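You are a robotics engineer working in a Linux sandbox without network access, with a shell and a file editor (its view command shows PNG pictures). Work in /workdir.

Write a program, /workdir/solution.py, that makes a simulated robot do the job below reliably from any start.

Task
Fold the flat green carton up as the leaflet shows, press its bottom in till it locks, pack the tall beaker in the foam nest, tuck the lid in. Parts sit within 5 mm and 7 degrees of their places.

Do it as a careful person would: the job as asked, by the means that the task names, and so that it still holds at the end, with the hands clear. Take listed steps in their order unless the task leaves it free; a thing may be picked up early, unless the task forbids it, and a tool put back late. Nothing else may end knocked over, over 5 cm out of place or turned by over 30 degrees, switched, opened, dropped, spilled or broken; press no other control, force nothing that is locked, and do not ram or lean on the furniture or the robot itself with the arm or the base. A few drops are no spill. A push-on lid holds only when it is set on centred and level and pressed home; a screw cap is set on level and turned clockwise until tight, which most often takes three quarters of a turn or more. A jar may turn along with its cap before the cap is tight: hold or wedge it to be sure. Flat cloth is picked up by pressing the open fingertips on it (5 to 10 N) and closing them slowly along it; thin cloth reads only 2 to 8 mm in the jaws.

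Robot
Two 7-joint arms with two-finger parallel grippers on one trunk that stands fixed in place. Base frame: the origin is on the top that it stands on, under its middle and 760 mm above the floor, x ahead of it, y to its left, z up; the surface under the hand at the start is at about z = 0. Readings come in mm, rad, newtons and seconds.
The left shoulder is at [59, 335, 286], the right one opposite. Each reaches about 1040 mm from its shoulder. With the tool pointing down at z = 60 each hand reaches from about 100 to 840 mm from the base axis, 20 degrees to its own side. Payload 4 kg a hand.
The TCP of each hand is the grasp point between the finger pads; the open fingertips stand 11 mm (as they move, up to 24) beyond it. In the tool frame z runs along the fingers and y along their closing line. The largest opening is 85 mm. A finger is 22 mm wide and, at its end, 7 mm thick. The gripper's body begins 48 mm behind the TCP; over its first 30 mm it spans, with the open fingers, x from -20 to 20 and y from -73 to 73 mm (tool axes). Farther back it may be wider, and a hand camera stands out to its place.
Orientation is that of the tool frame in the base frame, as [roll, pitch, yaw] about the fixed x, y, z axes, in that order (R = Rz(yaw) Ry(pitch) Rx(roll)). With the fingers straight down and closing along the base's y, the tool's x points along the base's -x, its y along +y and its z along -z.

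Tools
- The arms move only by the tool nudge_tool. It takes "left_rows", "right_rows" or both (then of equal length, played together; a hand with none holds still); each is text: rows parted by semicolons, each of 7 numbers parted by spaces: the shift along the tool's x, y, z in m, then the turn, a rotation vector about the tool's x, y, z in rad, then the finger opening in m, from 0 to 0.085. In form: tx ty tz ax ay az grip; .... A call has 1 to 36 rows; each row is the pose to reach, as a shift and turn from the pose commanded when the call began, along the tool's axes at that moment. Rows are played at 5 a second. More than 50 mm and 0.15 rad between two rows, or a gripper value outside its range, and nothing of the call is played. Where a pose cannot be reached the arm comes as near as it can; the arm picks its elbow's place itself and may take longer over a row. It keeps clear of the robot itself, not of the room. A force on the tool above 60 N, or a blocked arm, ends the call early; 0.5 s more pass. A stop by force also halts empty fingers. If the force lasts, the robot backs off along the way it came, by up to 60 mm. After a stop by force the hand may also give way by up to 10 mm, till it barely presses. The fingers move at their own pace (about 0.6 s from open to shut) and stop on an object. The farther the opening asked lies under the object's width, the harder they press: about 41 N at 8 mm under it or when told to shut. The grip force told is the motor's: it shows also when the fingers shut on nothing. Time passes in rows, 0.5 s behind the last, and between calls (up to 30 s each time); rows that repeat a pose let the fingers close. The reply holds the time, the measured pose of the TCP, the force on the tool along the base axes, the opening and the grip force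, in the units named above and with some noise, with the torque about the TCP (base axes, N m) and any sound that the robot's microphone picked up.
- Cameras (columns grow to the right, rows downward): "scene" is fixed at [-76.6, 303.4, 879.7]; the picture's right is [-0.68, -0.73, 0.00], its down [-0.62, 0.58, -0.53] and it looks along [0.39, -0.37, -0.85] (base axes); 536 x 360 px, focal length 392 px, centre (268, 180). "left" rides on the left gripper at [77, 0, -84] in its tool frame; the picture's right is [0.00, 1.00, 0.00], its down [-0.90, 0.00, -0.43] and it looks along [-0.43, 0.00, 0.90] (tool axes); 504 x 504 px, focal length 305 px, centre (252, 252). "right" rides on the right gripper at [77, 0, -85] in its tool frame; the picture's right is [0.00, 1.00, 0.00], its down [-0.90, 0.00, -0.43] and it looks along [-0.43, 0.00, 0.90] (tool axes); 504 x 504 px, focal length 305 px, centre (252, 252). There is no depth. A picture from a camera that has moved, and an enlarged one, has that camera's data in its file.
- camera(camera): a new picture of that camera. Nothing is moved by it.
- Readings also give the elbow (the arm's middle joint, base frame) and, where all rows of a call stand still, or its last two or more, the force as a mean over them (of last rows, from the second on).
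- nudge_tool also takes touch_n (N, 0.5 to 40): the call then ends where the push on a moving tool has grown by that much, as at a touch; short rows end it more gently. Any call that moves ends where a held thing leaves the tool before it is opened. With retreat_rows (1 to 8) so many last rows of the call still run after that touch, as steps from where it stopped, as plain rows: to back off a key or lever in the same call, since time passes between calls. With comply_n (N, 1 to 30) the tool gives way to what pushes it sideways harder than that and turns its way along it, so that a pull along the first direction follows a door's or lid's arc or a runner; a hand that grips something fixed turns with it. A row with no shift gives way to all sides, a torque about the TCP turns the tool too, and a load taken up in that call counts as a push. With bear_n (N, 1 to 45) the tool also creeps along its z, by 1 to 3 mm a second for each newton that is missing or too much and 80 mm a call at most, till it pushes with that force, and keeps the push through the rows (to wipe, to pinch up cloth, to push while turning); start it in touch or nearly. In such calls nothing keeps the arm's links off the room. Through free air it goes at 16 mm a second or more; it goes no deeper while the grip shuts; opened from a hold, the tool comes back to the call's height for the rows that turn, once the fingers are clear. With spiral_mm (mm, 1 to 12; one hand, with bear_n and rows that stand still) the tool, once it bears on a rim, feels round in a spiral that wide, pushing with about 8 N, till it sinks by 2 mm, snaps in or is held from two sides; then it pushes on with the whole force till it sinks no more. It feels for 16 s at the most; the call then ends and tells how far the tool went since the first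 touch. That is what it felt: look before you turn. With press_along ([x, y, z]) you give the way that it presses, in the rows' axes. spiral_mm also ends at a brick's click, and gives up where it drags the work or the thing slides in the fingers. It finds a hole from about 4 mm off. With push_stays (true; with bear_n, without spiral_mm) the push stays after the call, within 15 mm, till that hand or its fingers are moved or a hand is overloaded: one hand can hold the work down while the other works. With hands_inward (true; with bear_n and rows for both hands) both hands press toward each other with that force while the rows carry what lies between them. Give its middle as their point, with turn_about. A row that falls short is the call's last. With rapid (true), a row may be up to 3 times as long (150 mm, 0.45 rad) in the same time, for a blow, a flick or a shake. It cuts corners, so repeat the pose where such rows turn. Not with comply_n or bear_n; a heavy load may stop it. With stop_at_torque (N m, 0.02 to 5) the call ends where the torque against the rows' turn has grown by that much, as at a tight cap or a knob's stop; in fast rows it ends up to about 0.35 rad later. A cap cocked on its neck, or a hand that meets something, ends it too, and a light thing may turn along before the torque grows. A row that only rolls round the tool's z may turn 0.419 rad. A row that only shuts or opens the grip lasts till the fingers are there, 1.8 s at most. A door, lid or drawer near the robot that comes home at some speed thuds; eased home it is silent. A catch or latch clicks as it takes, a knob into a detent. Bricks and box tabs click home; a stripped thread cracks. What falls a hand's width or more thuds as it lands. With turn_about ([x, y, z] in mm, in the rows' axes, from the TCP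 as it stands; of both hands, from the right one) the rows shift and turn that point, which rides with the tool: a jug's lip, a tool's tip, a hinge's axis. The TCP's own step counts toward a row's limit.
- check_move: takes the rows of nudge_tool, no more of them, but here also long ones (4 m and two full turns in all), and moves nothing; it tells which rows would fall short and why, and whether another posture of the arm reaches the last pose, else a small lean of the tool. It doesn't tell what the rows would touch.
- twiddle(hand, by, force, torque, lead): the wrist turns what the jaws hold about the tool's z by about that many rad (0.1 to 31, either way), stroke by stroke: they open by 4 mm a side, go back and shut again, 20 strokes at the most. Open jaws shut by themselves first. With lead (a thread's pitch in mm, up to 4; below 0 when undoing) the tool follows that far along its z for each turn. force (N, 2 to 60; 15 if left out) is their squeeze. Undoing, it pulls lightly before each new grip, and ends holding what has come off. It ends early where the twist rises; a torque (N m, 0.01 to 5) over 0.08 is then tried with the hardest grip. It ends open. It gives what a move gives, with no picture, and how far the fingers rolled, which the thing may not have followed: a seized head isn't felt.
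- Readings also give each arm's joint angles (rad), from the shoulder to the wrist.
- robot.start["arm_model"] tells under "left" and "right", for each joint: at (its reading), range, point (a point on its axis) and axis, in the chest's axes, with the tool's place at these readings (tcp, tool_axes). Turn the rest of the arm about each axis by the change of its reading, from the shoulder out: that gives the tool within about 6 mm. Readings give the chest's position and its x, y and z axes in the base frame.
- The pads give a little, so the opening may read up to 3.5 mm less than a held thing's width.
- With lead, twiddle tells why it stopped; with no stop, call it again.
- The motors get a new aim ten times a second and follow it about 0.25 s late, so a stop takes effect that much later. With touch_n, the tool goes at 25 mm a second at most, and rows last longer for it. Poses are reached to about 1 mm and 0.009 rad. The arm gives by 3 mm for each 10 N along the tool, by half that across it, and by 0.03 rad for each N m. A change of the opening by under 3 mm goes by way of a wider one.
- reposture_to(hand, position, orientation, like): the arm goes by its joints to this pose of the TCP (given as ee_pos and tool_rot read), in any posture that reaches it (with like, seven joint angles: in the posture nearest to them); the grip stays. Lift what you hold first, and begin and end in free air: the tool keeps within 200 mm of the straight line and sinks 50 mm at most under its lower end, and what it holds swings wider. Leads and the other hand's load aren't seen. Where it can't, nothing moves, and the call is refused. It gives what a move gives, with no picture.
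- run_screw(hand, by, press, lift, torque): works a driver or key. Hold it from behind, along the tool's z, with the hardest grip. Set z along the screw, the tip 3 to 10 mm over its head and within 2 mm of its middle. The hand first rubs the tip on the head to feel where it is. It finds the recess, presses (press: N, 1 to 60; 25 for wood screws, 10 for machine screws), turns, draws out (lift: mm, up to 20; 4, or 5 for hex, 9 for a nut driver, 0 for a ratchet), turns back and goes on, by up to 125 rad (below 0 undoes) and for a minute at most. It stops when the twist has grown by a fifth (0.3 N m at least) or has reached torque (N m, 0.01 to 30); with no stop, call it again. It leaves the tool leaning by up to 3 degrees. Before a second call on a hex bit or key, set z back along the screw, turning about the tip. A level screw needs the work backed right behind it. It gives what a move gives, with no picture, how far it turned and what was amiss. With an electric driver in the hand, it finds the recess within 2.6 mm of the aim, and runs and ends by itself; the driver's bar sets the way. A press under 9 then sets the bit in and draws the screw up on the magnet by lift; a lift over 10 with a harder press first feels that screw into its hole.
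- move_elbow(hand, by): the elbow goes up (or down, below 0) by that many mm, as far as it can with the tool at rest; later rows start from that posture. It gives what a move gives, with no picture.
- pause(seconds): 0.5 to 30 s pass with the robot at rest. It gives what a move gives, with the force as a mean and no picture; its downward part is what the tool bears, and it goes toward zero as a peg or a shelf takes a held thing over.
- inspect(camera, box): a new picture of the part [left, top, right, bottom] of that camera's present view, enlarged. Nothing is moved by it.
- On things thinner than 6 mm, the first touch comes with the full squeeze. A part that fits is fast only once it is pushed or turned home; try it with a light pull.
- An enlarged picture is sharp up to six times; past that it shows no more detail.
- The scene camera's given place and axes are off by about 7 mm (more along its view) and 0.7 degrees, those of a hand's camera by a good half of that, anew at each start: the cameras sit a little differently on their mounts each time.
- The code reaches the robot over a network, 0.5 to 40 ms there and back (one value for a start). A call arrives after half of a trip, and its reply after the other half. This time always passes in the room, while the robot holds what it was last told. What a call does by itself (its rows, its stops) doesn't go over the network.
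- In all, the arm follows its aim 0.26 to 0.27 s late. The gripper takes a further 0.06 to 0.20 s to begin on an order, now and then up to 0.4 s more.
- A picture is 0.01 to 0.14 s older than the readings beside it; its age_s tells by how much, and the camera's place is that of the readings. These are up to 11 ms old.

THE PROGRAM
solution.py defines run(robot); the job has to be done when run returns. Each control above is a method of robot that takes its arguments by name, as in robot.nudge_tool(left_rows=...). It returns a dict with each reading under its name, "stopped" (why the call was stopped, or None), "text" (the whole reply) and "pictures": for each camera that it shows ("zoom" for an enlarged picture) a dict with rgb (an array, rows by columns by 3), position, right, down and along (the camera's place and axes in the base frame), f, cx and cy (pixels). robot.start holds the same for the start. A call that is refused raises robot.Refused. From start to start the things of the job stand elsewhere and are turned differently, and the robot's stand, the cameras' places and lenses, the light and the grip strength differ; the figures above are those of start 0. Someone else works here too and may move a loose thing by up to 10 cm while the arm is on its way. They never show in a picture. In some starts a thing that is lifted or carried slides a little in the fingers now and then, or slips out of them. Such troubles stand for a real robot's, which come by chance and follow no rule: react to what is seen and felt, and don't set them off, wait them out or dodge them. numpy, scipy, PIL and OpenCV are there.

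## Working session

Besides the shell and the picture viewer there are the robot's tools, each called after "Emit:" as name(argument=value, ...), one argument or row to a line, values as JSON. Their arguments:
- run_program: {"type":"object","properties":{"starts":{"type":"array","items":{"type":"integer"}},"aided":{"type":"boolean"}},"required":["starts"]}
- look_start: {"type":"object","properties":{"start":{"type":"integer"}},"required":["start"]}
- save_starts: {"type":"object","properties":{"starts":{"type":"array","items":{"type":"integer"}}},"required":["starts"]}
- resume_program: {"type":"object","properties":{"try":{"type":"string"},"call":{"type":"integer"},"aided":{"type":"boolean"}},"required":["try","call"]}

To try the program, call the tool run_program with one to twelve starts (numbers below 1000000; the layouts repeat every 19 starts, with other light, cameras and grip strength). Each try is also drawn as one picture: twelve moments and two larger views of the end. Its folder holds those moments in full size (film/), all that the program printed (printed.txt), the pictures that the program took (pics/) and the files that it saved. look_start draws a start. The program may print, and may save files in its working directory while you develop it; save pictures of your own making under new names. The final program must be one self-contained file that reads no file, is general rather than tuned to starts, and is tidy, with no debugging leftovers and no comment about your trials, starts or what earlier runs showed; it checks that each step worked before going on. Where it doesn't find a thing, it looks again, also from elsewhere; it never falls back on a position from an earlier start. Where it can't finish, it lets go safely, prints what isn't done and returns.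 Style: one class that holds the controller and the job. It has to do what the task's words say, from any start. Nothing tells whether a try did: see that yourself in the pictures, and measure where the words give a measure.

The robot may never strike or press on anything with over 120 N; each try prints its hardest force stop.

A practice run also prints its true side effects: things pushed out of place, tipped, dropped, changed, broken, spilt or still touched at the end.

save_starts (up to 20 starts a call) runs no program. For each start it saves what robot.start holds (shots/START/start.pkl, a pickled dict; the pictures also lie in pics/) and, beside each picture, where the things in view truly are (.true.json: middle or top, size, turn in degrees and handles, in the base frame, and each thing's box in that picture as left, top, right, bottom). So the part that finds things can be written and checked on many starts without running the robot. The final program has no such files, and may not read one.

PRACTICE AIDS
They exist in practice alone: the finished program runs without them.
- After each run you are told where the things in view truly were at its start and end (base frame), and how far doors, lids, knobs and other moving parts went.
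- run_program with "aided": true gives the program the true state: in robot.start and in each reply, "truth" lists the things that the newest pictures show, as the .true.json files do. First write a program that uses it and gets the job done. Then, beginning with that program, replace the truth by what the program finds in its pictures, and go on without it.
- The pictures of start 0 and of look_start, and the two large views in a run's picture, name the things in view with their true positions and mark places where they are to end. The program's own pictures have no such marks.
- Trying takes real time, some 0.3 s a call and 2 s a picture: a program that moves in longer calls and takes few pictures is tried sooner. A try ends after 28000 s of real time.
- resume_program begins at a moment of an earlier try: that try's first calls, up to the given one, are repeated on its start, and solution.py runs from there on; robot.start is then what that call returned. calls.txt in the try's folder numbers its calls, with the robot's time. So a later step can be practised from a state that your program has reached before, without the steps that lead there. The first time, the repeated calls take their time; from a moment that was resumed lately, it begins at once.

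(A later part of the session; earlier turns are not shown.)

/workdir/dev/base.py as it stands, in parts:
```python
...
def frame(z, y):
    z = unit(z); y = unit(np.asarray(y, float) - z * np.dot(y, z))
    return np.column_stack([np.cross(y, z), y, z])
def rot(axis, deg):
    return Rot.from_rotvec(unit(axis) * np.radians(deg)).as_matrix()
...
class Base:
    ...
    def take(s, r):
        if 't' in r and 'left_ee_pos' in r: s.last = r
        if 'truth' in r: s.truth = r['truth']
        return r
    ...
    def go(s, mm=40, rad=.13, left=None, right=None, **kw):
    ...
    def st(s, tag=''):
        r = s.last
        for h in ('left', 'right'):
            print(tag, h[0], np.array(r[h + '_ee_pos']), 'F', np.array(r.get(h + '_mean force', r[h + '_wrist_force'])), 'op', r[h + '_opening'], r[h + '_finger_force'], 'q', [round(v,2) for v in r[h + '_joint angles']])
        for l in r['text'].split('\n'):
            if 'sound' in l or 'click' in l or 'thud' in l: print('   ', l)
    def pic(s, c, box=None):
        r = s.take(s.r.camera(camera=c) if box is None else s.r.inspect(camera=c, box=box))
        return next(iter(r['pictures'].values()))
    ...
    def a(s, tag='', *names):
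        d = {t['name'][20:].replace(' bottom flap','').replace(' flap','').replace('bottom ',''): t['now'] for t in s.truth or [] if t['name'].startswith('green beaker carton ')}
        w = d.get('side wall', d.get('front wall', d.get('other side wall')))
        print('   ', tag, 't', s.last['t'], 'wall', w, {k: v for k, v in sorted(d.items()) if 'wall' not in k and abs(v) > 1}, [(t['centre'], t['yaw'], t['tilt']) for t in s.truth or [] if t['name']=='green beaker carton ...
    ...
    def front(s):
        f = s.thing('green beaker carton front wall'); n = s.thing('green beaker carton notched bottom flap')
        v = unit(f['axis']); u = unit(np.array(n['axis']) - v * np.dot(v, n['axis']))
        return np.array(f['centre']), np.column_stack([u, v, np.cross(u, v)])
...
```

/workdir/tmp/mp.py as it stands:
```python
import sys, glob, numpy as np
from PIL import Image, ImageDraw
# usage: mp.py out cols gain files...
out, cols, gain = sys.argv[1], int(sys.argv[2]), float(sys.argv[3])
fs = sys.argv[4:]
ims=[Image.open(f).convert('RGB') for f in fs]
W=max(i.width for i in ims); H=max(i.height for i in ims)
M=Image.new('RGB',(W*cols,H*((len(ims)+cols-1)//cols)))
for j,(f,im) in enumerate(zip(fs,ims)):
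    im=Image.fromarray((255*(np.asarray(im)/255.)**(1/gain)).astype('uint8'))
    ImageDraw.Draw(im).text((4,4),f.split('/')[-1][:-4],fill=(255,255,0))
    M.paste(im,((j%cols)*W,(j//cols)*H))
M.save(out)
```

View /workdir/tmp/a.png

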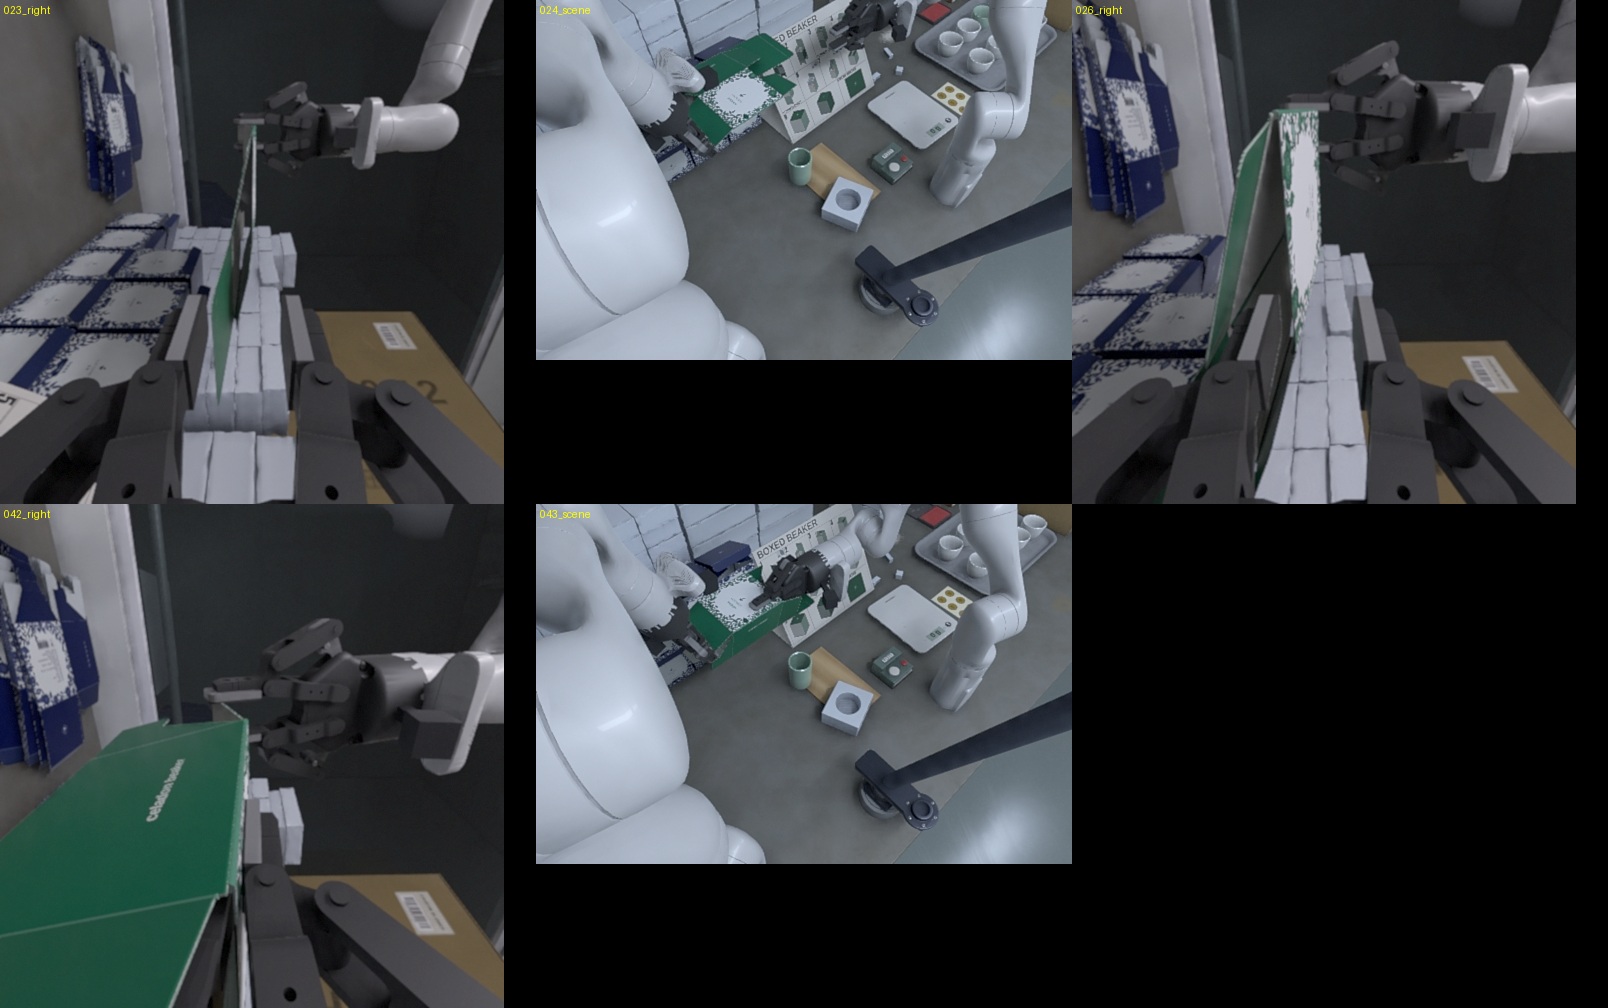

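```bash
cd /workdir
cat > dev/t2.py <<'E'
def run(robot):
    b = Base(robot)
    b.grip['left']=15; b.grip['right']=5
    c=np.array([391.,34,344]); F=np.array([[-1,0,0],[0,-1,0],[0,0,1.]]); u,v,w=F.T
    P=lambda a,bb,z: c+F@[a,bb,z]
    b.cmd['right']=(P(33,24,0),frame(-v,w))
    b.pic('scene'); b.pic('right')
    for uu in (36,39,41):
        b.go(right=[(P(uu,24,0),)],mm=5); b.a(uu)
    b.go(right=[(None,None,0)]*3); b.a(); print(b.front()[0]-c)
    b.go(left=[(None,None,40)]*2); b.a(); print(b.front()[0]-c)
    R=frame(v,u)
    b.go(left=[(b.cmd['left'][0]+[0,50,30],),(P(0,-190,20),R,0)]); b.a(); b.st()
    b.pic('left'); b.a()
    def arc(d,r=32):
        n=np.radians(d); return (P(0,-60-r*np.cos(n)-24,-r*np.sin(n)+11),)
    b.go(left=[(P(0,-140,20),),arc(0)])
    for top in (60,90,115,135):
        b.go(left=[arc(d) for d in range(15,top+1,15)]+[arc(top)]*3); b.a(top); print(b.last['left_mean force'])
        b.go(left=[arc(d) for d in range(top,-1,-15)]); b.a('rel')
    b.take(robot.pause(seconds=3)); b.a()
    b.go(left=[(P(0,-190,20),)])
    b.pic('left')
E
cat dev/base.py dev/t2.py > solution.py
```

```text
(no output)
```

Emit:
resume_program(
  try="011_start0",
  call=32,
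  aided=true,
)

```text
start 0: the program ran to its end; ended at 71 s after 21 calls; force stops 0; side effects: beaker carton front is still touched; picture: runs/012_start0/film.png
truly, at the start (base frame, mm): green beaker carton middle [248.0, 69.0, 0.0], turned 44.0 degrees; foam nest middle [198.0, -94.0, 32.0], turned -68.0 degrees; tall beaker middle [344.0, -71.0, 54.0], turned -138.0 degrees; tuck flap middle [557.0, 163.0, 235.0], turned to 63.0 degrees (shut 90.0, open 0.0); front wall middle [561.0, 163.0, 178.0], turned to 89.9 degrees (shut 0.0, open 90.0); lid middle [610.0, 163.0, 242.0], turned to 87.2 degrees (shut 90.0, open -15.0); other side wall middle [611.0, 217.0, 180.0], turned to 89.9 degrees (shut 0.0, open 90.0); tuck flap middle [563.0, 167.0, 111.0], turned to 58.0 degrees (shut 90.0, open 0.0); notched bottom flap middle [591.0, 163.0, 122.0], turned to 89.9 degrees (shut 90.0, open 0.0); tuck flap middle [570.0, 285.0, 133.0], turned to 86.0 degrees (shut 90.0, open 0.0); second dust flap middle [613.0, 81.0, 242.0], turned to 80.0 degrees (shut 90.0, open 0.0); other side wall middle [616.0, 101.0, 179.0], turned to 89.9 degrees (shut 0.0, open 90.0); first dust flap middle [614.0, -106.0, 242.0], turned to 80.0 degrees (shut 90.0, open 0.0); tuck flap middle [572.0, -71.0, 270.0], turned to 78.0 degrees (shut 90.0, open 0.0); tuck flap middle [570.0, 46.0, 267.0], turned to 87.0 degrees (shut 90.0, open 0.0); lid middle [617.0, 167.0, 120.0], turned to 90.1 degrees (shut 90.0, open -15.0)
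truly, at the end (base frame, mm): green beaker carton middle [395.0, 32.0, 245.0], turned 178.0 degrees; foam nest middle [198.0, -94.0, 32.0], turned -68.0 degrees; tall beaker middle [344.0, -71.0, 54.0], turned -138.0 degrees; green beaker carton front wall middle [390.0, 32.0, 344.0], turned to 86.2 degrees (shut 90.0, open 4.0); green beaker carton side wall middle [338.0, 34.0, 295.0], turned to 86.2 degrees (shut 90.0, open 4.0); green beaker carton notched bottom flap middle [391.0, 60.0, 336.0], turned to 162.6 degrees (shut 90.0, open 0.0); green beaker carton first dust flap middle [334.0, -45.0, 297.0], turned to -1.8 degrees (shut 90.0, open 0.0); green beaker carton other side wall middle [447.0, 30.0, 294.0], turned to 86.2 degrees (shut 90.0, open 4.0); green beaker carton second dust flap middle [444.0, -50.0, 296.0], turned to 0.1 degrees (shut 90.0, open 0.0); green beaker carton first hooked bottom flap middle [342.0, 112.0, 281.0], turned to 0.0 degrees (shut 90.0, open 0.0); green beaker carton lid middle [391.0, -77.0, 241.0], turned to -2.6 degrees (shut 90.0, open 0.0); green beaker carton bottom tongue flap middle [399.0, 118.0, 247.0], turned to -0.2 degrees (shut 90.0, open 0.0); green beaker carton second hooked bottom flap middle [451.0, 107.0, 280.0], turned to 0.0 degrees (shut 90.0, open 0.0); green beaker carton tuck flap middle [389.0, -135.0, 237.0], turned to 0.0 degrees (shut 90.0, open 0.0); tuck flap middle [557.0, 163.0, 235.0], turned to 63.0 degrees (shut 90.0, open 0.0); tuck flap middle [570.0, 46.0, 267.0], turned to 87.0 degrees (shut 90.0, open 0.0)
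truly, parts that move: tuck flap turns from 90 (shut) to 0 (open) degrees: 63 at the start, 63 to 63 on the way, 63 at the end; front wall turns from 0 (shut) to 90 (open) degrees: 89.9 at the start, 89.9 to 89.9 on the way, 89.9 at the end; lid turns from 90 (shut) to -15 (open) degrees: 87.2 at the start, 87.2 to 87.2 on the way, 87.2 at the end; other side wall turns from 0 (shut) to 90 (open) degrees: 89.9 at the start, 89.9 to 89.9 on the way, 89.9 at the end; tuck flap turns from 90 (shut) to 0 (open) degrees: 58 at the start, 58 to 58 on the way, 58 at the end; notched bottom flap turns from 90 (shut) to 0 (open) degrees: 89.9 at the start, 89.9 to 89.9 on the way, 89.9 at the end; tuck flap turns from 90 (shut) to 0 (open) degrees: 86 at the start, 86 to 86 on the way, 86 at the end; second dust flap turns from 90 (shut) to 0 (open) degrees: 80 at the start, 80 to 80 on the way, 80 at the end
    36 t 40.6 wall 78.7 {'first dust': -8.9, 'first hooked': -1.2, 'lid': -3.3, 'notched': 26.9} [([411.0, 40.0, 247.0], -180.0, 4)]
    39 t 41.3 wall 81.8 {'first dust': -7.6, 'first hooked': -1.2, 'lid': -3.3, 'notched': 26.9} [([405.0, 39.0, 246.0], -180.0, 4)]
    41 t 42.1 wall 84.1 {'first dust': -11.5, 'first hooked': -1.2, 'lid': -3.3, 'notched': 26.9} [([401.0, 39.0, 246.0], -180.0, 4)]
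     t 43.6 wall 85.5 {'first dust': -17.1, 'first hooked': -1.2, 'lid': -2.5, 'notched': 23.8} [([398.0, 35.0, 246.0], 180.0, 1)]
[-1.  0.  1.]
     t 44.7 wall 85.4 {'first dust': -17.0, 'first hooked': -1.2, 'lid': -2.5, 'notched': 13.4} [([397.0, 34.0, 245.0], 180.0, 1)]
[-1.  0.  0.]
     t 47.7 wall 85.4 {'first dust': -17.0, 'first hooked': -1.2, 'lid': -2.5, 'notched': 13.3} [([397.0, 34.0, 245.0], 180.0, 1)]
 l [393.2 224.  363. ] F [ 0.4 -0.2 -0.2] op 0.1 33.5 q [-0.91, 0.66, -0.52, 2.02, -1.0, 1.58, 2.54]
 r [350.9   8.5 344.2] F [-0.3 -0.3  0.2] op 1.0 33.1 q [-0.31, 0.64, -0.55, 2.33, -1.64, 1.25, -1.79]
     t 47.7 wall 85.4 {'first dust': -17.0, 'first hooked': -1.2, 'lid': -2.5, 'notched': 13.3} [([397.0, 34.0, 245.0], 180.0, 1)]
    60 t 50.7 wall 85.4 {'first dust': -17.0, 'first hooked': -1.2, 'lid': -2.5, 'notched': 55.7} [([397.0, 34.0, 245.0], 180.0, 1)]
[-0.21, 0.45, 0.2]
    rel t 52.3 wall 85.4 {'first dust': -17.0, 'first hooked': -1.2, 'lid': -2.5, 'notched': 28.0} [([397.0, 34.0, 245.0], 180.0, 1)]
    90 t 54.6 wall 88.6 {'first dust': -2.8, 'first hooked': -3.0, 'lid': -2.6, 'notched': 81.4} [([391.0, 33.0, 245.0], 179.0, 1)]
[1.83, 8.68, 0.49]
    rel t 56.5 wall 85.2 {'first dust': -8.1, 'first hooked': -1.1, 'lid': -2.6, 'notched': 41.1} [([397.0, 33.0, 245.0], 179.0, 1)]
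    115 t 59.1 wall 88.8 {'first dust': -2.0, 'lid': -2.5, 'notched': 119.9} [([391.0, 32.0, 245.0], 178.0, 1)]
[0.58, 1.89, 0.08]
    rel t 61.2 wall 88.8 {'first dust': -2.0, 'lid': -2.5, 'notched': 118.0} [([391.0, 32.0, 245.0], 178.0, 1)]
    135 t 64.1 wall 86.3 {'first dust': -1.8, 'lid': -2.6, 'notched': 163.1} [([396.0, 33.0, 246.0], 178.0, 1)]
[0.02, 0.4, -0.31]
    rel t 66.7 wall 86.1 {'first dust': -1.8, 'lid': -2.6, 'notched': 163.0} [([396.0, 32.0, 245.0], 178.0, 1)]
     t 70.2 wall 86.2 {'first dust': -1.8, 'lid': -2.6, 'notched': 162.6} [([396.0, 32.0, 245.0], 178.0, 1)]
```

```bash
cd /workdir; D=$(ls -d runs/* | tail -1); cat $D/calls.txt | tail -4; head -12 $D/printed.txt | cut -c1-130; python3 tmp/mp.py tmp/a.png 2 1.4 $(ls $D/pics/*.png | tail -2)
```

```text
50 66.7 s nudge_tool
51 70.2 s pause
52 71.1 s nudge_tool
53 71.1 s camera
    36 t 40.6 wall 78.7 {'first dust': -8.9, 'first hooked': -1.2, 'lid': -3.3, 'notched': 26.9} [([411.0, 40.0, 247.0], -180.0, 4
    39 t 41.3 wall 81.8 {'first dust': -7.6, 'first hooked': -1.2, 'lid': -3.3, 'notched': 26.9} [([405.0, 39.0, 246.0], -180.0, 4
    41 t 42.1 wall 84.1 {'first dust': -11.5, 'first hooked': -1.2, 'lid': -3.3, 'notched': 26.9} [([401.0, 39.0, 246.0], -180.0, 
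     t 43.6 wall 85.5 {'first dust': -17.1, 'first hooked': -1.2, 'lid': -2.5, 'notched': 23.8} [([398.0, 35.0, 246.0], 180.0, 1)]
[-1.  0.  1.]
     t 44.7 wall 85.4 {'first dust': -17.0, 'first hooked': -1.2, 'lid': -2.5, 'notched': 13.4} [([397.0, 34.0, 245.0], 180.0, 1)]
[-1.  0.  0.]
     t 47.7 wall 85.4 {'first dust': -17.0, 'first hooked': -1.2, 'lid': -2.5, 'notched': 13.3} [([397.0, 34.0, 245.0], 180.0, 1)]
 l [393.2 224.  363. ] F [ 0.4 -0.2 -0.2] op 0.1 33.5 q [-0.91, 0.66, -0.52, 2.02, -1.0, 1.58, 2.54]
 r [350.9   8.5 344.2] F [-0.3 -0.3  0.2] op 1.0 33.1 q [-0.31, 0.64, -0.55, 2.33, -1.64, 1.25, -1.79]
     t 47.7 wall 85.4 {'first dust': -17.0, 'first hooked': -1.2, 'lid': -2.5, 'notched': 13.3} [([397.0, 34.0, 245.0], 180.0, 1)]
    60 t 50.7 wall 85.4 {'first dust': -17.0, 'first hooked': -1.2, 'lid': -2.5, 'notched': 55.7} [([397.0, 34.0, 245.0], 180.0, 1
```

View /workdir/tmp/a.png

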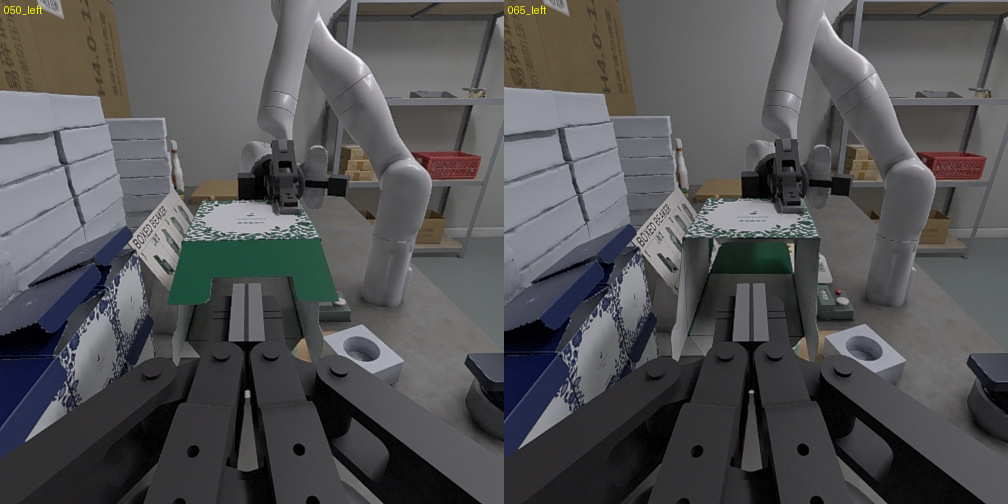

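```bash
cd /workdir
cat > dev/t2.py <<'E'
def run(robot):
    b = Base(robot)
    b.grip['left']=0; b.grip['right']=0
    c=np.array([390.,33,344]); F=np.array([[-1,0,0],[0,-1,0],[0,0,1.]]); u,v,w=F.T
    P=lambda a,bb,z: c+F@[a,bb,z]
    T=lambda a,d,z: (P(a,-60+d-24,z),)     # fingertip: a across, d depth past the bottom plane, z from the front wall
    def A(tag):
        b.a(tag); print('      F',b.last['left_wrist_force'], [l for l in b.last['text'].split('\n') if 'sound' in l])
    b.pic('left'); b.pic('scene')
    b.go(left=[T(0,-32,0),T(0,-16,-18),T(0,-6,-28)],mm=10); A('n')
    for d in (-2,1,3):
        b.go(left=[T(0,d,-30)]); A(d)
    b.go(left=[T(0,-70,-30)]); A('rel')
    for sg in (1,-1):
        def arc(d,r=36):
            n=np.radians(d); return T(sg*(53.5-r*np.sin(n)+7*np.cos(n)),-r*np.cos(n),-72)
        b.go(left=[T(sg*70,-70,-72),T(sg*70,-36,-72)]+[arc(d) for d in range(0,106,15)]); A('hook')
        b.go(left=[T(sg*20,-70,-72)]); A('rel')
    b.pic('left')
    def arc(d,r=42):
        n=np.radians(d); return T(0,-r*np.cos(n),-97+r*np.sin(n)-11*np.cos(n))
    b.go(left=[T(0,-85,-72),T(0,-85,-115),T(0,-42,-115)])
    for d in (10,20,30,45,60,75,90,100,110,118):
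        b.go(left=[arc(d)]); A(d)
        if np.linalg.norm(b.last['left_wrist_force'])>12: break
    b.go(left=[T(0,-90,-60)]); A('rel')
    b.pic('left')
E
cat dev/base.py dev/t2.py > solution.py
```

```text
(no output)
```

Emit:
resume_program(
  try="012_start0",
  call=44,
  aided=true,
)

```text
start 0: the program ran to its end; ended at 70 s after 18 calls; force stops 0; side effects: beaker carton front is still touched; beaker carton dust r is still touched; picture: runs/013_start0/film.png
truly, at the start (base frame, mm): green beaker carton middle [248.0, 69.0, 0.0], turned 44.0 degrees; foam nest middle [198.0, -94.0, 32.0], turned -68.0 degrees; tall beaker middle [344.0, -71.0, 54.0], turned -138.0 degrees; tuck flap middle [557.0, 163.0, 235.0], turned to 63.0 degrees (shut 90.0, open 0.0); front wall middle [561.0, 163.0, 178.0], turned to 89.9 degrees (shut 0.0, open 90.0); lid middle [610.0, 163.0, 242.0], turned to 87.2 degrees (shut 90.0, open -15.0); other side wall middle [611.0, 217.0, 180.0], turned to 89.9 degrees (shut 0.0, open 90.0); tuck flap middle [563.0, 167.0, 111.0], turned to 58.0 degrees (shut 90.0, open 0.0); notched bottom flap middle [591.0, 163.0, 122.0], turned to 89.9 degrees (shut 90.0, open 0.0); tuck flap middle [570.0, 285.0, 133.0], turned to 86.0 degrees (shut 90.0, open 0.0); second dust flap middle [613.0, 81.0, 242.0], turned to 80.0 degrees (shut 90.0, open 0.0); other side wall middle [616.0, 101.0, 179.0], turned to 89.9 degrees (shut 0.0, open 90.0); first dust flap middle [614.0, -106.0, 242.0], turned to 80.0 degrees (shut 90.0, open 0.0); tuck flap middle [572.0, -71.0, 270.0], turned to 78.0 degrees (shut 90.0, open 0.0); tuck flap middle [570.0, 46.0, 267.0], turned to 87.0 degrees (shut 90.0, open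 0.0); lid middle [617.0, 167.0, 120.0], turned to 90.1 degrees (shut 90.0, open -15.0)
truly, at the end (base frame, mm): green beaker carton middle [398.0, 34.0, 245.0], turned 179.0 degrees; foam nest middle [198.0, -94.0, 32.0], turned -68.0 degrees; tall beaker middle [344.0, -71.0, 54.0], turned -138.0 degrees; green beaker carton front wall middle [390.0, 34.0, 344.0], turned to 84.7 degrees (shut 90.0, open 4.0); green beaker carton side wall middle [339.0, 35.0, 295.0], turned to 84.7 degrees (shut 90.0, open 4.0); green beaker carton first dust flap middle [335.0, -44.0, 296.0], turned to -8.8 degrees (shut 90.0, open 0.0); green beaker carton bottom tongue flap middle [399.0, 120.0, 246.0], turned to -1.9 degrees (shut 90.0, open 0.0); green beaker carton notched bottom flap middle [391.0, 112.0, 325.0], turned to 42.2 degrees (shut 90.0, open 0.0); green beaker carton first hooked bottom flap middle [357.0, 105.0, 281.0], turned to 51.1 degrees (shut 90.0, open 0.0); green beaker carton other side wall middle [448.0, 33.0, 294.0], turned to 84.7 degrees (shut 90.0, open 4.0); green beaker carton second hooked bottom flap middle [436.0, 104.0, 278.0], turned to 48.5 degrees (shut 90.0, open 0.0); green beaker carton second dust flap middle [447.0, -47.0, 295.0], turned to 0.1 degrees (shut 90.0, open 0.0); green beaker carton lid middle [396.0, -75.0, 242.0], turned to -1.6 degrees (shut 90.0, open 0.0); green beaker carton tuck flap middle [395.0, -133.0, 239.0], turned to 0.0 degrees (shut 90.0, open 0.0); tuck flap middle [557.0, 163.0, 235.0], turned to 63.0 degrees (shut 90.0, open 0.0); front wall middle [561.0, 163.0, 178.0], turned to 89.9 degrees (shut 0.0, open 90.0)
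truly, parts that move: tuck flap turns from 90 (shut) to 0 (open) degrees: 63 at the start, 63 to 63 on the way, 63 at the end; front wall turns from 0 (shut) to 90 (open) degrees: 89.9 at the start, 89.9 to 89.9 on the way, 89.9 at the end; lid turns from 90 (shut) to -15 (open) degrees: 87.2 at the start, 87.2 to 87.2 on the way, 87.2 at the end; other side wall turns from 0 (shut) to 90 (open) degrees: 89.9 at the start, 89.9 to 89.9 on the way, 89.9 at the end; tuck flap turns from 90 (shut) to 0 (open) degrees: 58 at the start, 58 to 58 on the way, 58 at the end; notched bottom flap turns from 90 (shut) to 0 (open) degrees: 89.9 at the start, 89.9 to 89.9 on the way, 89.9 at the end; tuck flap turns from 90 (shut) to 0 (open) degrees: 86 at the start, 86 to 86 on the way, 86 at the end; second dust flap turns from 90 (shut) to 0 (open) degrees: 80 at the start, 80 to 80 on the way, 80 at the end
    n t 54.2 wall 86.2 {'first dust': -15.2, 'first hooked': -4.3, 'lid': -2.5, 'notched': 61.1} [([394.0, 26.0, 240.0], 179.0, 2)]
      F [1.7, 7.2, 5.3] []
    -2 t 55.0 wall 88.8 {'first dust': -9.8, 'first hooked': -1.5, 'lid': -2.5, 'notched': 81.6} [([390.0, 33.0, 244.0], 180.0, 1)]
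      F [0.2, -1.5, 0.5] []
    1 t 55.7 wall 88.9 {'first dust': -9.4, 'first hooked': -1.5, 'lid': -2.5, 'notched': 86.4} [([391.0, 34.0, 245.0], 180.0, 1)]
      F [-1.1, 0.2, 0.1] []
    3 t 56.4 wall 89.0 {'first dust': -9.2, 'first hooked': -1.5, 'lid': -2.5, 'notched': 89.7} [([391.0, 34.0, 245.0], 180.0, 1)]
      F [-0.6, 0.0, 0.0] []
    rel t 57.4 wall 88.9 {'first dust': -9.2, 'first hooked': -1.5, 'lid': -2.5, 'notched': 45.9} [([391.0, 34.0, 245.0], 180.0, 1)]
      F [0.0, 0.1, -0.2] []
    hook t 60.3 wall 85.0 {'first dust': -16.8, 'first hooked': 105.3, 'lid': -2.5, 'notched': 44.7} [([397.0, 34.0, 245.0], 180.0, 1)]
      F [0.4, 0.1, -0.2] []
    rel t 61.2 wall 86.0 {'first dust': -14.8, 'first hooked': 51.8, 'lid': -2.5, 'notched': 44.7} [([396.0, 34.0, 245.0], 180.0, 1)]
      F [0.8, 0.4, 0.6] []
    hook t 64.2 wall 88.9 {'first dust': -3.7, 'first hooked': 51.7, 'lid': -2.6, 'notched': 44.7, 'second hooked': 99.4} [([391.0, 33.0, 245.0], 179.0, 1)]
      F [-0.3, -0.1, 0.1] []
  OFF left [-0.6  2.2 -3.3] 0.3 []
    rel t 65.1 wall 87.0 {'first dust': -7.8, 'first hooked': 51.7, 'lid': -2.6, 'notched': 44.7, 'second hooked': 48.4} [([394.0, 34.0, 245.0], 179.0, 1)]
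      F [0.2, -0.4, -0.6] []
    10 t 67.4 wall 89.2 {'first dust': -3.9, 'first hooked': 51.7, 'lid': -2.6, 'notched': 44.7, 'second hooked': 48.4, 'tongue': 3.3} [([393.0, 34.0, 247.0], 179.0, 2)]
      F [-1.4, 1.1, -2.1] []
  OFF left [-0.4  4.6 -3.5] 0.5 []
    20 t 68.1 wall 90.1 {'first dust': -3.3, 'first hooked': 51.7, 'lid': -2.6, 'notched': 44.7, 'second hooked': 48.5, 'tongue': 4.4} [([393.0, 34.0, 249.0], 178.0, 3)]
      F [-1.7, 5.0, -7.9] []
  OFF left [ 0.9  7.5 -5.5] 1.0 []
    30 t 68.8 wall 90.1 {'first dust': -3.4, 'first hooked': 51.7, 'lid': -2.6, 'notched': 44.7, 'second hooked': 48.6, 'tongue': 4.6} [([394.0, 34.0, 253.0], 178.0, 4)]
      F [-1.4, 9.4, -12.8] []
    rel t 69.8 wall 84.7 {'first dust': -8.8, 'first hooked': 51.1, 'lid': -1.6, 'notched': 42.2, 'second hooked': 48.5, 'tongue': -1.9} [([398.0, 34.0, 245.0], 179.0, 1)]
      F [0.2, -0.4, 0.0] []
```

```bash
cd /workdir; D=$(ls -d runs/* | tail -1); cat $D/calls.txt | tail -1; head -12 $D/printed.txt | cut -c1-130; python3 tmp/mp.py tmp/a.png 2 1.4 $(ls $D/pics/*.png | tail -2)
```

```text
62 69.8 s camera
    n t 54.2 wall 86.2 {'first dust': -15.2, 'first hooked': -4.3, 'lid': -2.5, 'notched': 61.1} [([394.0, 26.0, 240.0], 179.0, 2)
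      F [1.7, 7.2, 5.3] []
    -2 t 55.0 wall 88.8 {'first dust': -9.8, 'first hooked': -1.5, 'lid': -2.5, 'notched': 81.6} [([390.0, 33.0, 244.0], 180.0, 1)
      F [0.2, -1.5, 0.5] []
    1 t 55.7 wall 88.9 {'first dust': -9.4, 'first hooked': -1.5, 'lid': -2.5, 'notched': 86.4} [([391.0, 34.0, 245.0], 180.0, 1)]
      F [-1.1, 0.2, 0.1] []
    3 t 56.4 wall 89.0 {'first dust': -9.2, 'first hooked': -1.5, 'lid': -2.5, 'notched': 89.7} [([391.0, 34.0, 245.0], 180.0, 1)]
      F [-0.6, 0.0, 0.0] []
    rel t 57.4 wall 88.9 {'first dust': -9.2, 'first hooked': -1.5, 'lid': -2.5, 'notched': 45.9} [([391.0, 34.0, 245.0], 180.0, 1
      F [0.0, 0.1, -0.2] []
    hook t 60.3 wall 85.0 {'first dust': -16.8, 'first hooked': 105.3, 'lid': -2.5, 'notched': 44.7} [([397.0, 34.0, 245.0], 180.0
      F [0.4, 0.1, -0.2] []
```

View /workdir/tmp/a.png

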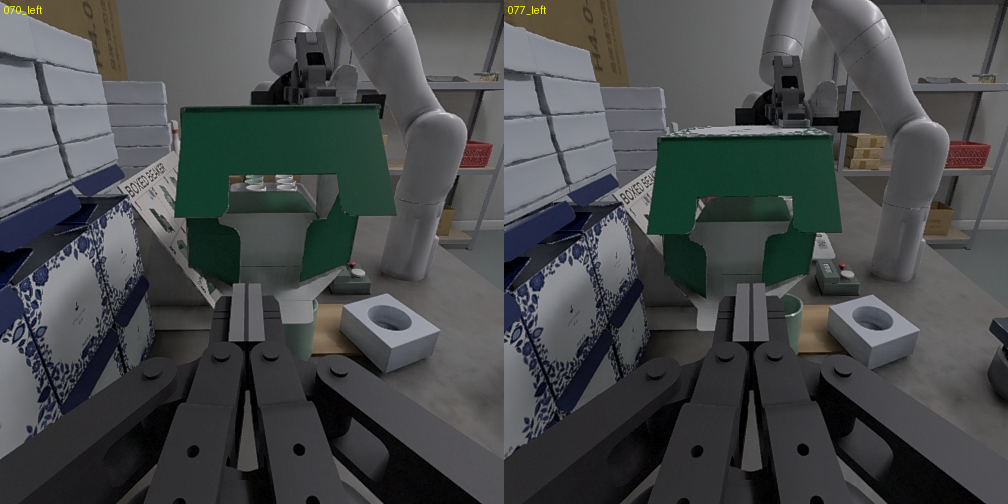

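```bash
cd /workdir
cat runs/011_start0/calls.txt | sed -n 13,22p | tr '\n' ';'
cat > dev/t2.py <<'E'
def run(robot):
    b = Base(robot)
    b.grip['left']=15; b.grip['right']=30
    b.pic('right'); b.pic('scene')
    c,F=b.front(); F=np.array([[-1,0,0],[0,-1,0],[0,0,1.]]); u,v,w=F.T; print(c)
    P=lambda a,bb,z: c+F@[a,bb,z]
    def E(a,s,z,phi,g):
        R=rot(u,phi)@frame(-v,w)
        return P(a,60-s,z)-R[:,2]*23+R[:,1]*g/2, R, g
    print(E(0,0,0,30,20)[1][:,2])
    b.go(right=[E(-30,-150,60,30,20),E(-30,-20,10,30,20)]); b.a()
    b.pic('right')
    b.go(right=[E(-30,-5,-3,30,20),E(-30,9,-7,30,20)],mm=5); b.a('in')
    b.go(right=[E(-30,11,-5,20,16),E(-30,13,-3,10,10),E(-30,15,-2,0,4)]); b.a('level')
    b.go(right=[E(-30,66,-2,0,4)],mm=8); b.a('deep'); b.st()
    for uu in (0,25,35,38,40,41,42,43,44):
        b.go(right=[E(uu,66,-2,0,4)],mm=6); b.a(uu); print('     ',b.last['right_wrist_force'],b.last['left_wrist_force'],b.last['right_ee_pos'],b.front()[0])
E
cat dev/base.py dev/t2.py > solution.py
```

```text
13 13.9 s pause;14 18.2 s nudge_tool;15 19.4 s nudge_tool;16 24.3 s nudge_tool;17 25.4 s nudge_tool;18 25.4 s camera;19 25.5 s camera;20 27.8 s nudge_tool;21 27.8 s camera;22 29.1 s nudge_tool;
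```

Emit:
resume_program(
  try="011_start0",
  call=16,
  aided=true,
)

```text
start 0: the program ran to its end; ended at 41 s after 16 calls; force stops 0; side effects: beaker carton front is still touched; beaker carton yoke is still touched; beaker carton side r is still touched; picture: runs/014_start0/film.png
truly, at the start (base frame, mm): green beaker carton middle [248.0, 69.0, 0.0], turned 44.0 degrees; foam nest middle [198.0, -94.0, 32.0], turned -68.0 degrees; tall beaker middle [344.0, -71.0, 54.0], turned -138.0 degrees; tuck flap middle [557.0, 163.0, 235.0], turned to 63.0 degrees (shut 90.0, open 0.0); front wall middle [561.0, 163.0, 178.0], turned to 89.9 degrees (shut 0.0, open 90.0); lid middle [610.0, 163.0, 242.0], turned to 87.2 degrees (shut 90.0, open -15.0); other side wall middle [611.0, 217.0, 180.0], turned to 89.9 degrees (shut 0.0, open 90.0); tuck flap middle [563.0, 167.0, 111.0], turned to 58.0 degrees (shut 90.0, open 0.0); notched bottom flap middle [591.0, 163.0, 122.0], turned to 89.9 degrees (shut 90.0, open 0.0); tuck flap middle [570.0, 285.0, 133.0], turned to 86.0 degrees (shut 90.0, open 0.0); second dust flap middle [613.0, 81.0, 242.0], turned to 80.0 degrees (shut 90.0, open 0.0); other side wall middle [616.0, 101.0, 179.0], turned to 89.9 degrees (shut 0.0, open 90.0); first dust flap middle [614.0, -106.0, 242.0], turned to 80.0 degrees (shut 90.0, open 0.0); tuck flap middle [572.0, -71.0, 270.0], turned to 78.0 degrees (shut 90.0, open 0.0); tuck flap middle [570.0, 46.0, 267.0], turned to 87.0 degrees (shut 90.0, open 0.0); lid middle [617.0, 167.0, 120.0], turned to 90.1 degrees (shut 90.0, open -15.0)
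truly, at the end (base frame, mm): green beaker carton middle [412.0, 28.0, 248.0], turned 176.0 degrees; foam nest middle [198.0, -94.0, 32.0], turned -68.0 degrees; tall beaker middle [344.0, -71.0, 54.0], turned -138.0 degrees; green beaker carton front wall middle [380.0, 30.0, 342.0], turned to 68.4 degrees (shut 90.0, open 4.0); green beaker carton side wall middle [342.0, 33.0, 296.0], turned to 68.4 degrees (shut 90.0, open 4.0); green beaker carton notched bottom flap middle [385.0, 113.0, 333.0], turned to 21.3 degrees (shut 90.0, open 0.0); green beaker carton first hooked bottom flap middle [352.0, 110.0, 283.0], turned to -0.7 degrees (shut 90.0, open 0.0); green beaker carton first dust flap middle [331.0, -46.0, 296.0], turned to -14.3 degrees (shut 90.0, open 0.0); green beaker carton other side wall middle [450.0, 25.0, 293.0], turned to 68.4 degrees (shut 90.0, open 4.0); green beaker carton bottom tongue flap middle [418.0, 114.0, 250.0], turned to -0.3 degrees (shut 90.0, open 0.0); green beaker carton second dust flap middle [444.0, -54.0, 294.0], turned to 0.2 degrees (shut 90.0, open 0.0); green beaker carton lid middle [405.0, -80.0, 243.0], turned to -3.0 degrees (shut 90.0, open 0.0); green beaker carton tuck flap middle [401.0, -139.0, 239.0], turned to 0.0 degrees (shut 90.0, open 0.0); tuck flap middle [570.0, 46.0, 267.0], turned to 87.0 degrees (shut 90.0, open 0.0); tuck flap middle [557.0, 163.0, 235.0], turned to 63.0 degrees (shut 90.0, open 0.0); tuck flap middle [572.0, -71.0, 270.0], turned to 78.0 degrees (shut 90.0, open 0.0)
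truly, parts that move: tuck flap turns from 90 (shut) to 0 (open) degrees: 63 at the start, 63 to 63 on the way, 63 at the end; front wall turns from 0 (shut) to 90 (open) degrees: 89.9 at the start, 89.9 to 89.9 on the way, 89.9 at the end; lid turns from 90 (shut) to -15 (open) degrees: 87.2 at the start, 87.2 to 87.2 on the way, 87.2 at the end; other side wall turns from 0 (shut) to 90 (open) degrees: 89.9 at the start, 89.9 to 89.9 on the way, 89.9 at the end; tuck flap turns from 90 (shut) to 0 (open) degrees: 58 at the start, 58 to 58 on the way, 58 at the end; notched bottom flap turns from 90 (shut) to 0 (open) degrees: 89.9 at the start, 89.9 to 89.9 on the way, 89.9 at the end; tuck flap turns from 90 (shut) to 0 (open) degrees: 86 at the start, 86 to 86 on the way, 86 at the end; second dust flap turns from 90 (shut) to 0 (open) degrees: 80 at the start, 80 to 80 on the way, 80 at the end

    in t 28.4 wall 11.7 {'first hooked': -4.8, 'lid': -1.7, 'notched': 21.7} [([486.0, 33.0, 322.0], -180.0, 1)]
    level t 30.2 wall 14.5 {'first dust': -21.5, 'first hooked': -1.6, 'lid': -10.8, 'notched': 21.6} [([486.0, 35.0, 318.0], -179.0, 1)]
    deep t 32.1 wall 27.6 {'first dust': -31.8, 'lid': 7.2, 'notched': 25.7} [([483.0, 48.0, 298.0], -177.0, 4)]
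 l [350.7 153.3 340.6] F [-1.6 11.8  0.4] op 26.4 38.0 q [-0.48, 0.0, -0.71, 1.81, -0.36, 1.26, 1.42]
 r [421.2  13.3 342.9] F [  2.  -11.9  -0.4] op 3.1 7.0 q [-0.32, 0.69, -0.58, 2.13, -1.58, 1.18, -1.94]
    0 t 33.6 wall 41.0 {'first dust': -26.6, 'lid': -2.9, 'notched': 28.6} [([460.0, 37.0, 281.0], 179.0, 3)]
      [4.2, -2.5, 2.8] [-4.8, 3.3, -2.9] [392.3, 17.6, 345.2] [386.  36. 346.]
STOP stopped in row 4 (right hand): the held thing left the tool; the commanded pose is now the measured one
    25 t 34.8 wall 55.6 {'first dust': -22.2, 'lid': -2.7, 'notched': 26.5} [([447.0, 38.0, 264.0], -180.0, 2)]
      [-2.1, -0.7, 2.4] [2.2, 0.9, -2.1] [379.2, 18.7, 345.2] [392.  36. 346.]
STOP stopped in row 4 (right hand): the held thing left the tool; the commanded pose is now the measured one
    35 t 36.3 wall 69.5 {'first dust': -14.3, 'lid': -3.0, 'notched': 24.3} [([419.0, 33.0, 251.0], 178.0, 2)]
      [0.5, -0.7, 2.8] [-0.2, 0.3, -4.0] [358.3, 16.7, 344.2] [386.  33. 344.]
    38 t 37.2 wall 68.8 {'first dust': -14.3, 'lid': -3.0, 'notched': 24.2} [([417.0, 33.0, 250.0], 178.0, 2)]
      [3.2, -0.8, 2.0] [-2.9, 1.0, -2.9] [355.5, 16.3, 343.0] [384.  32. 343.]
    40 t 37.9 wall 68.7 {'first dust': -14.3, 'lid': -3.0, 'notched': 23.9} [([416.0, 32.0, 250.0], 177.0, 2)]
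      [3.7, -1.1, 1.8] [-3.4, 0.1, -2.9] [354.5, 16.2, 343.4] [383.  32. 343.]
    41 t 38.6 wall 68.7 {'first dust': -14.3, 'lid': -3.0, 'notched': 23.4} [([415.0, 31.0, 250.0], 177.0, 2)]
      [3.9, -0.2, 3.3] [-4.1, 0.6, -2.5] [353.8, 15.8, 343.8] [382.  31. 343.]
    42 t 39.4 wall 68.3 {'first dust': -14.3, 'lid': -3.0, 'notched': 22.6} [([415.0, 30.0, 249.0], 177.0, 2)]
      [3.9, -0.7, 2.6] [-4.3, 1.5, -2.8] [352.4, 15.5, 342.9] [381.  31. 342.]
    43 t 40.1 wall 68.1 {'first dust': -14.3, 'lid': -3.0, 'notched': 21.9} [([414.0, 29.0, 249.0], 176.0, 2)]
      [4.3, -0.8, 1.7] [-5.4, 1.7, -1.9] [351.1, 15.2, 342.7] [380.  31. 342.]
    44 t 40.8 wall 68.4 {'first dust': -14.3, 'lid': -3.0, 'notched': 21.3} [([412.0, 28.0, 248.0], 176.0, 2)]
      [5.6, -0.5, 0.5] [-5.2, 1.3, -2.1] [350.3, 15.5, 342.5] [380.  30. 342.]
```

```bash
cd /workdir; D=$(ls -d runs/* | tail -1); cat $D/calls.txt | tail -1; head -8 $D/printed.txt | cut -c1-130
```

```text
32 40.8 s nudge_tool
[391.  34. 344.]
[ 0.   0.9 -0.5]
     t 26.5 wall 11.7 {'first hooked': -4.8, 'lid': -1.7, 'notched': 21.6} [([486.0, 33.0, 322.0], -180.0, 1)]
    in t 28.4 wall 11.7 {'first hooked': -4.8, 'lid': -1.7, 'notched': 21.7} [([486.0, 33.0, 322.0], -180.0, 1)]
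    level t 30.2 wall 14.5 {'first dust': -21.5, 'first hooked': -1.6, 'lid': -10.8, 'notched': 21.6} [([486.0, 35.0, 318.0], -179
    deep t 32.1 wall 27.6 {'first dust': -31.8, 'lid': 7.2, 'notched': 25.7} [([483.0, 48.0, 298.0], -177.0, 4)]
 l [350.7 153.3 340.6] F [-1.6 11.8  0.4] op 26.4 38.0 q [-0.48, 0.0, -0.71, 1.81, -0.36, 1.26, 1.42]
 r [421.2  13.3 342.9] F [  2.  -11.9  -0.4] op 3.1 7.0 q [-0.32, 0.69, -0.58, 2.13, -1.58, 1.18, -1.94]
```

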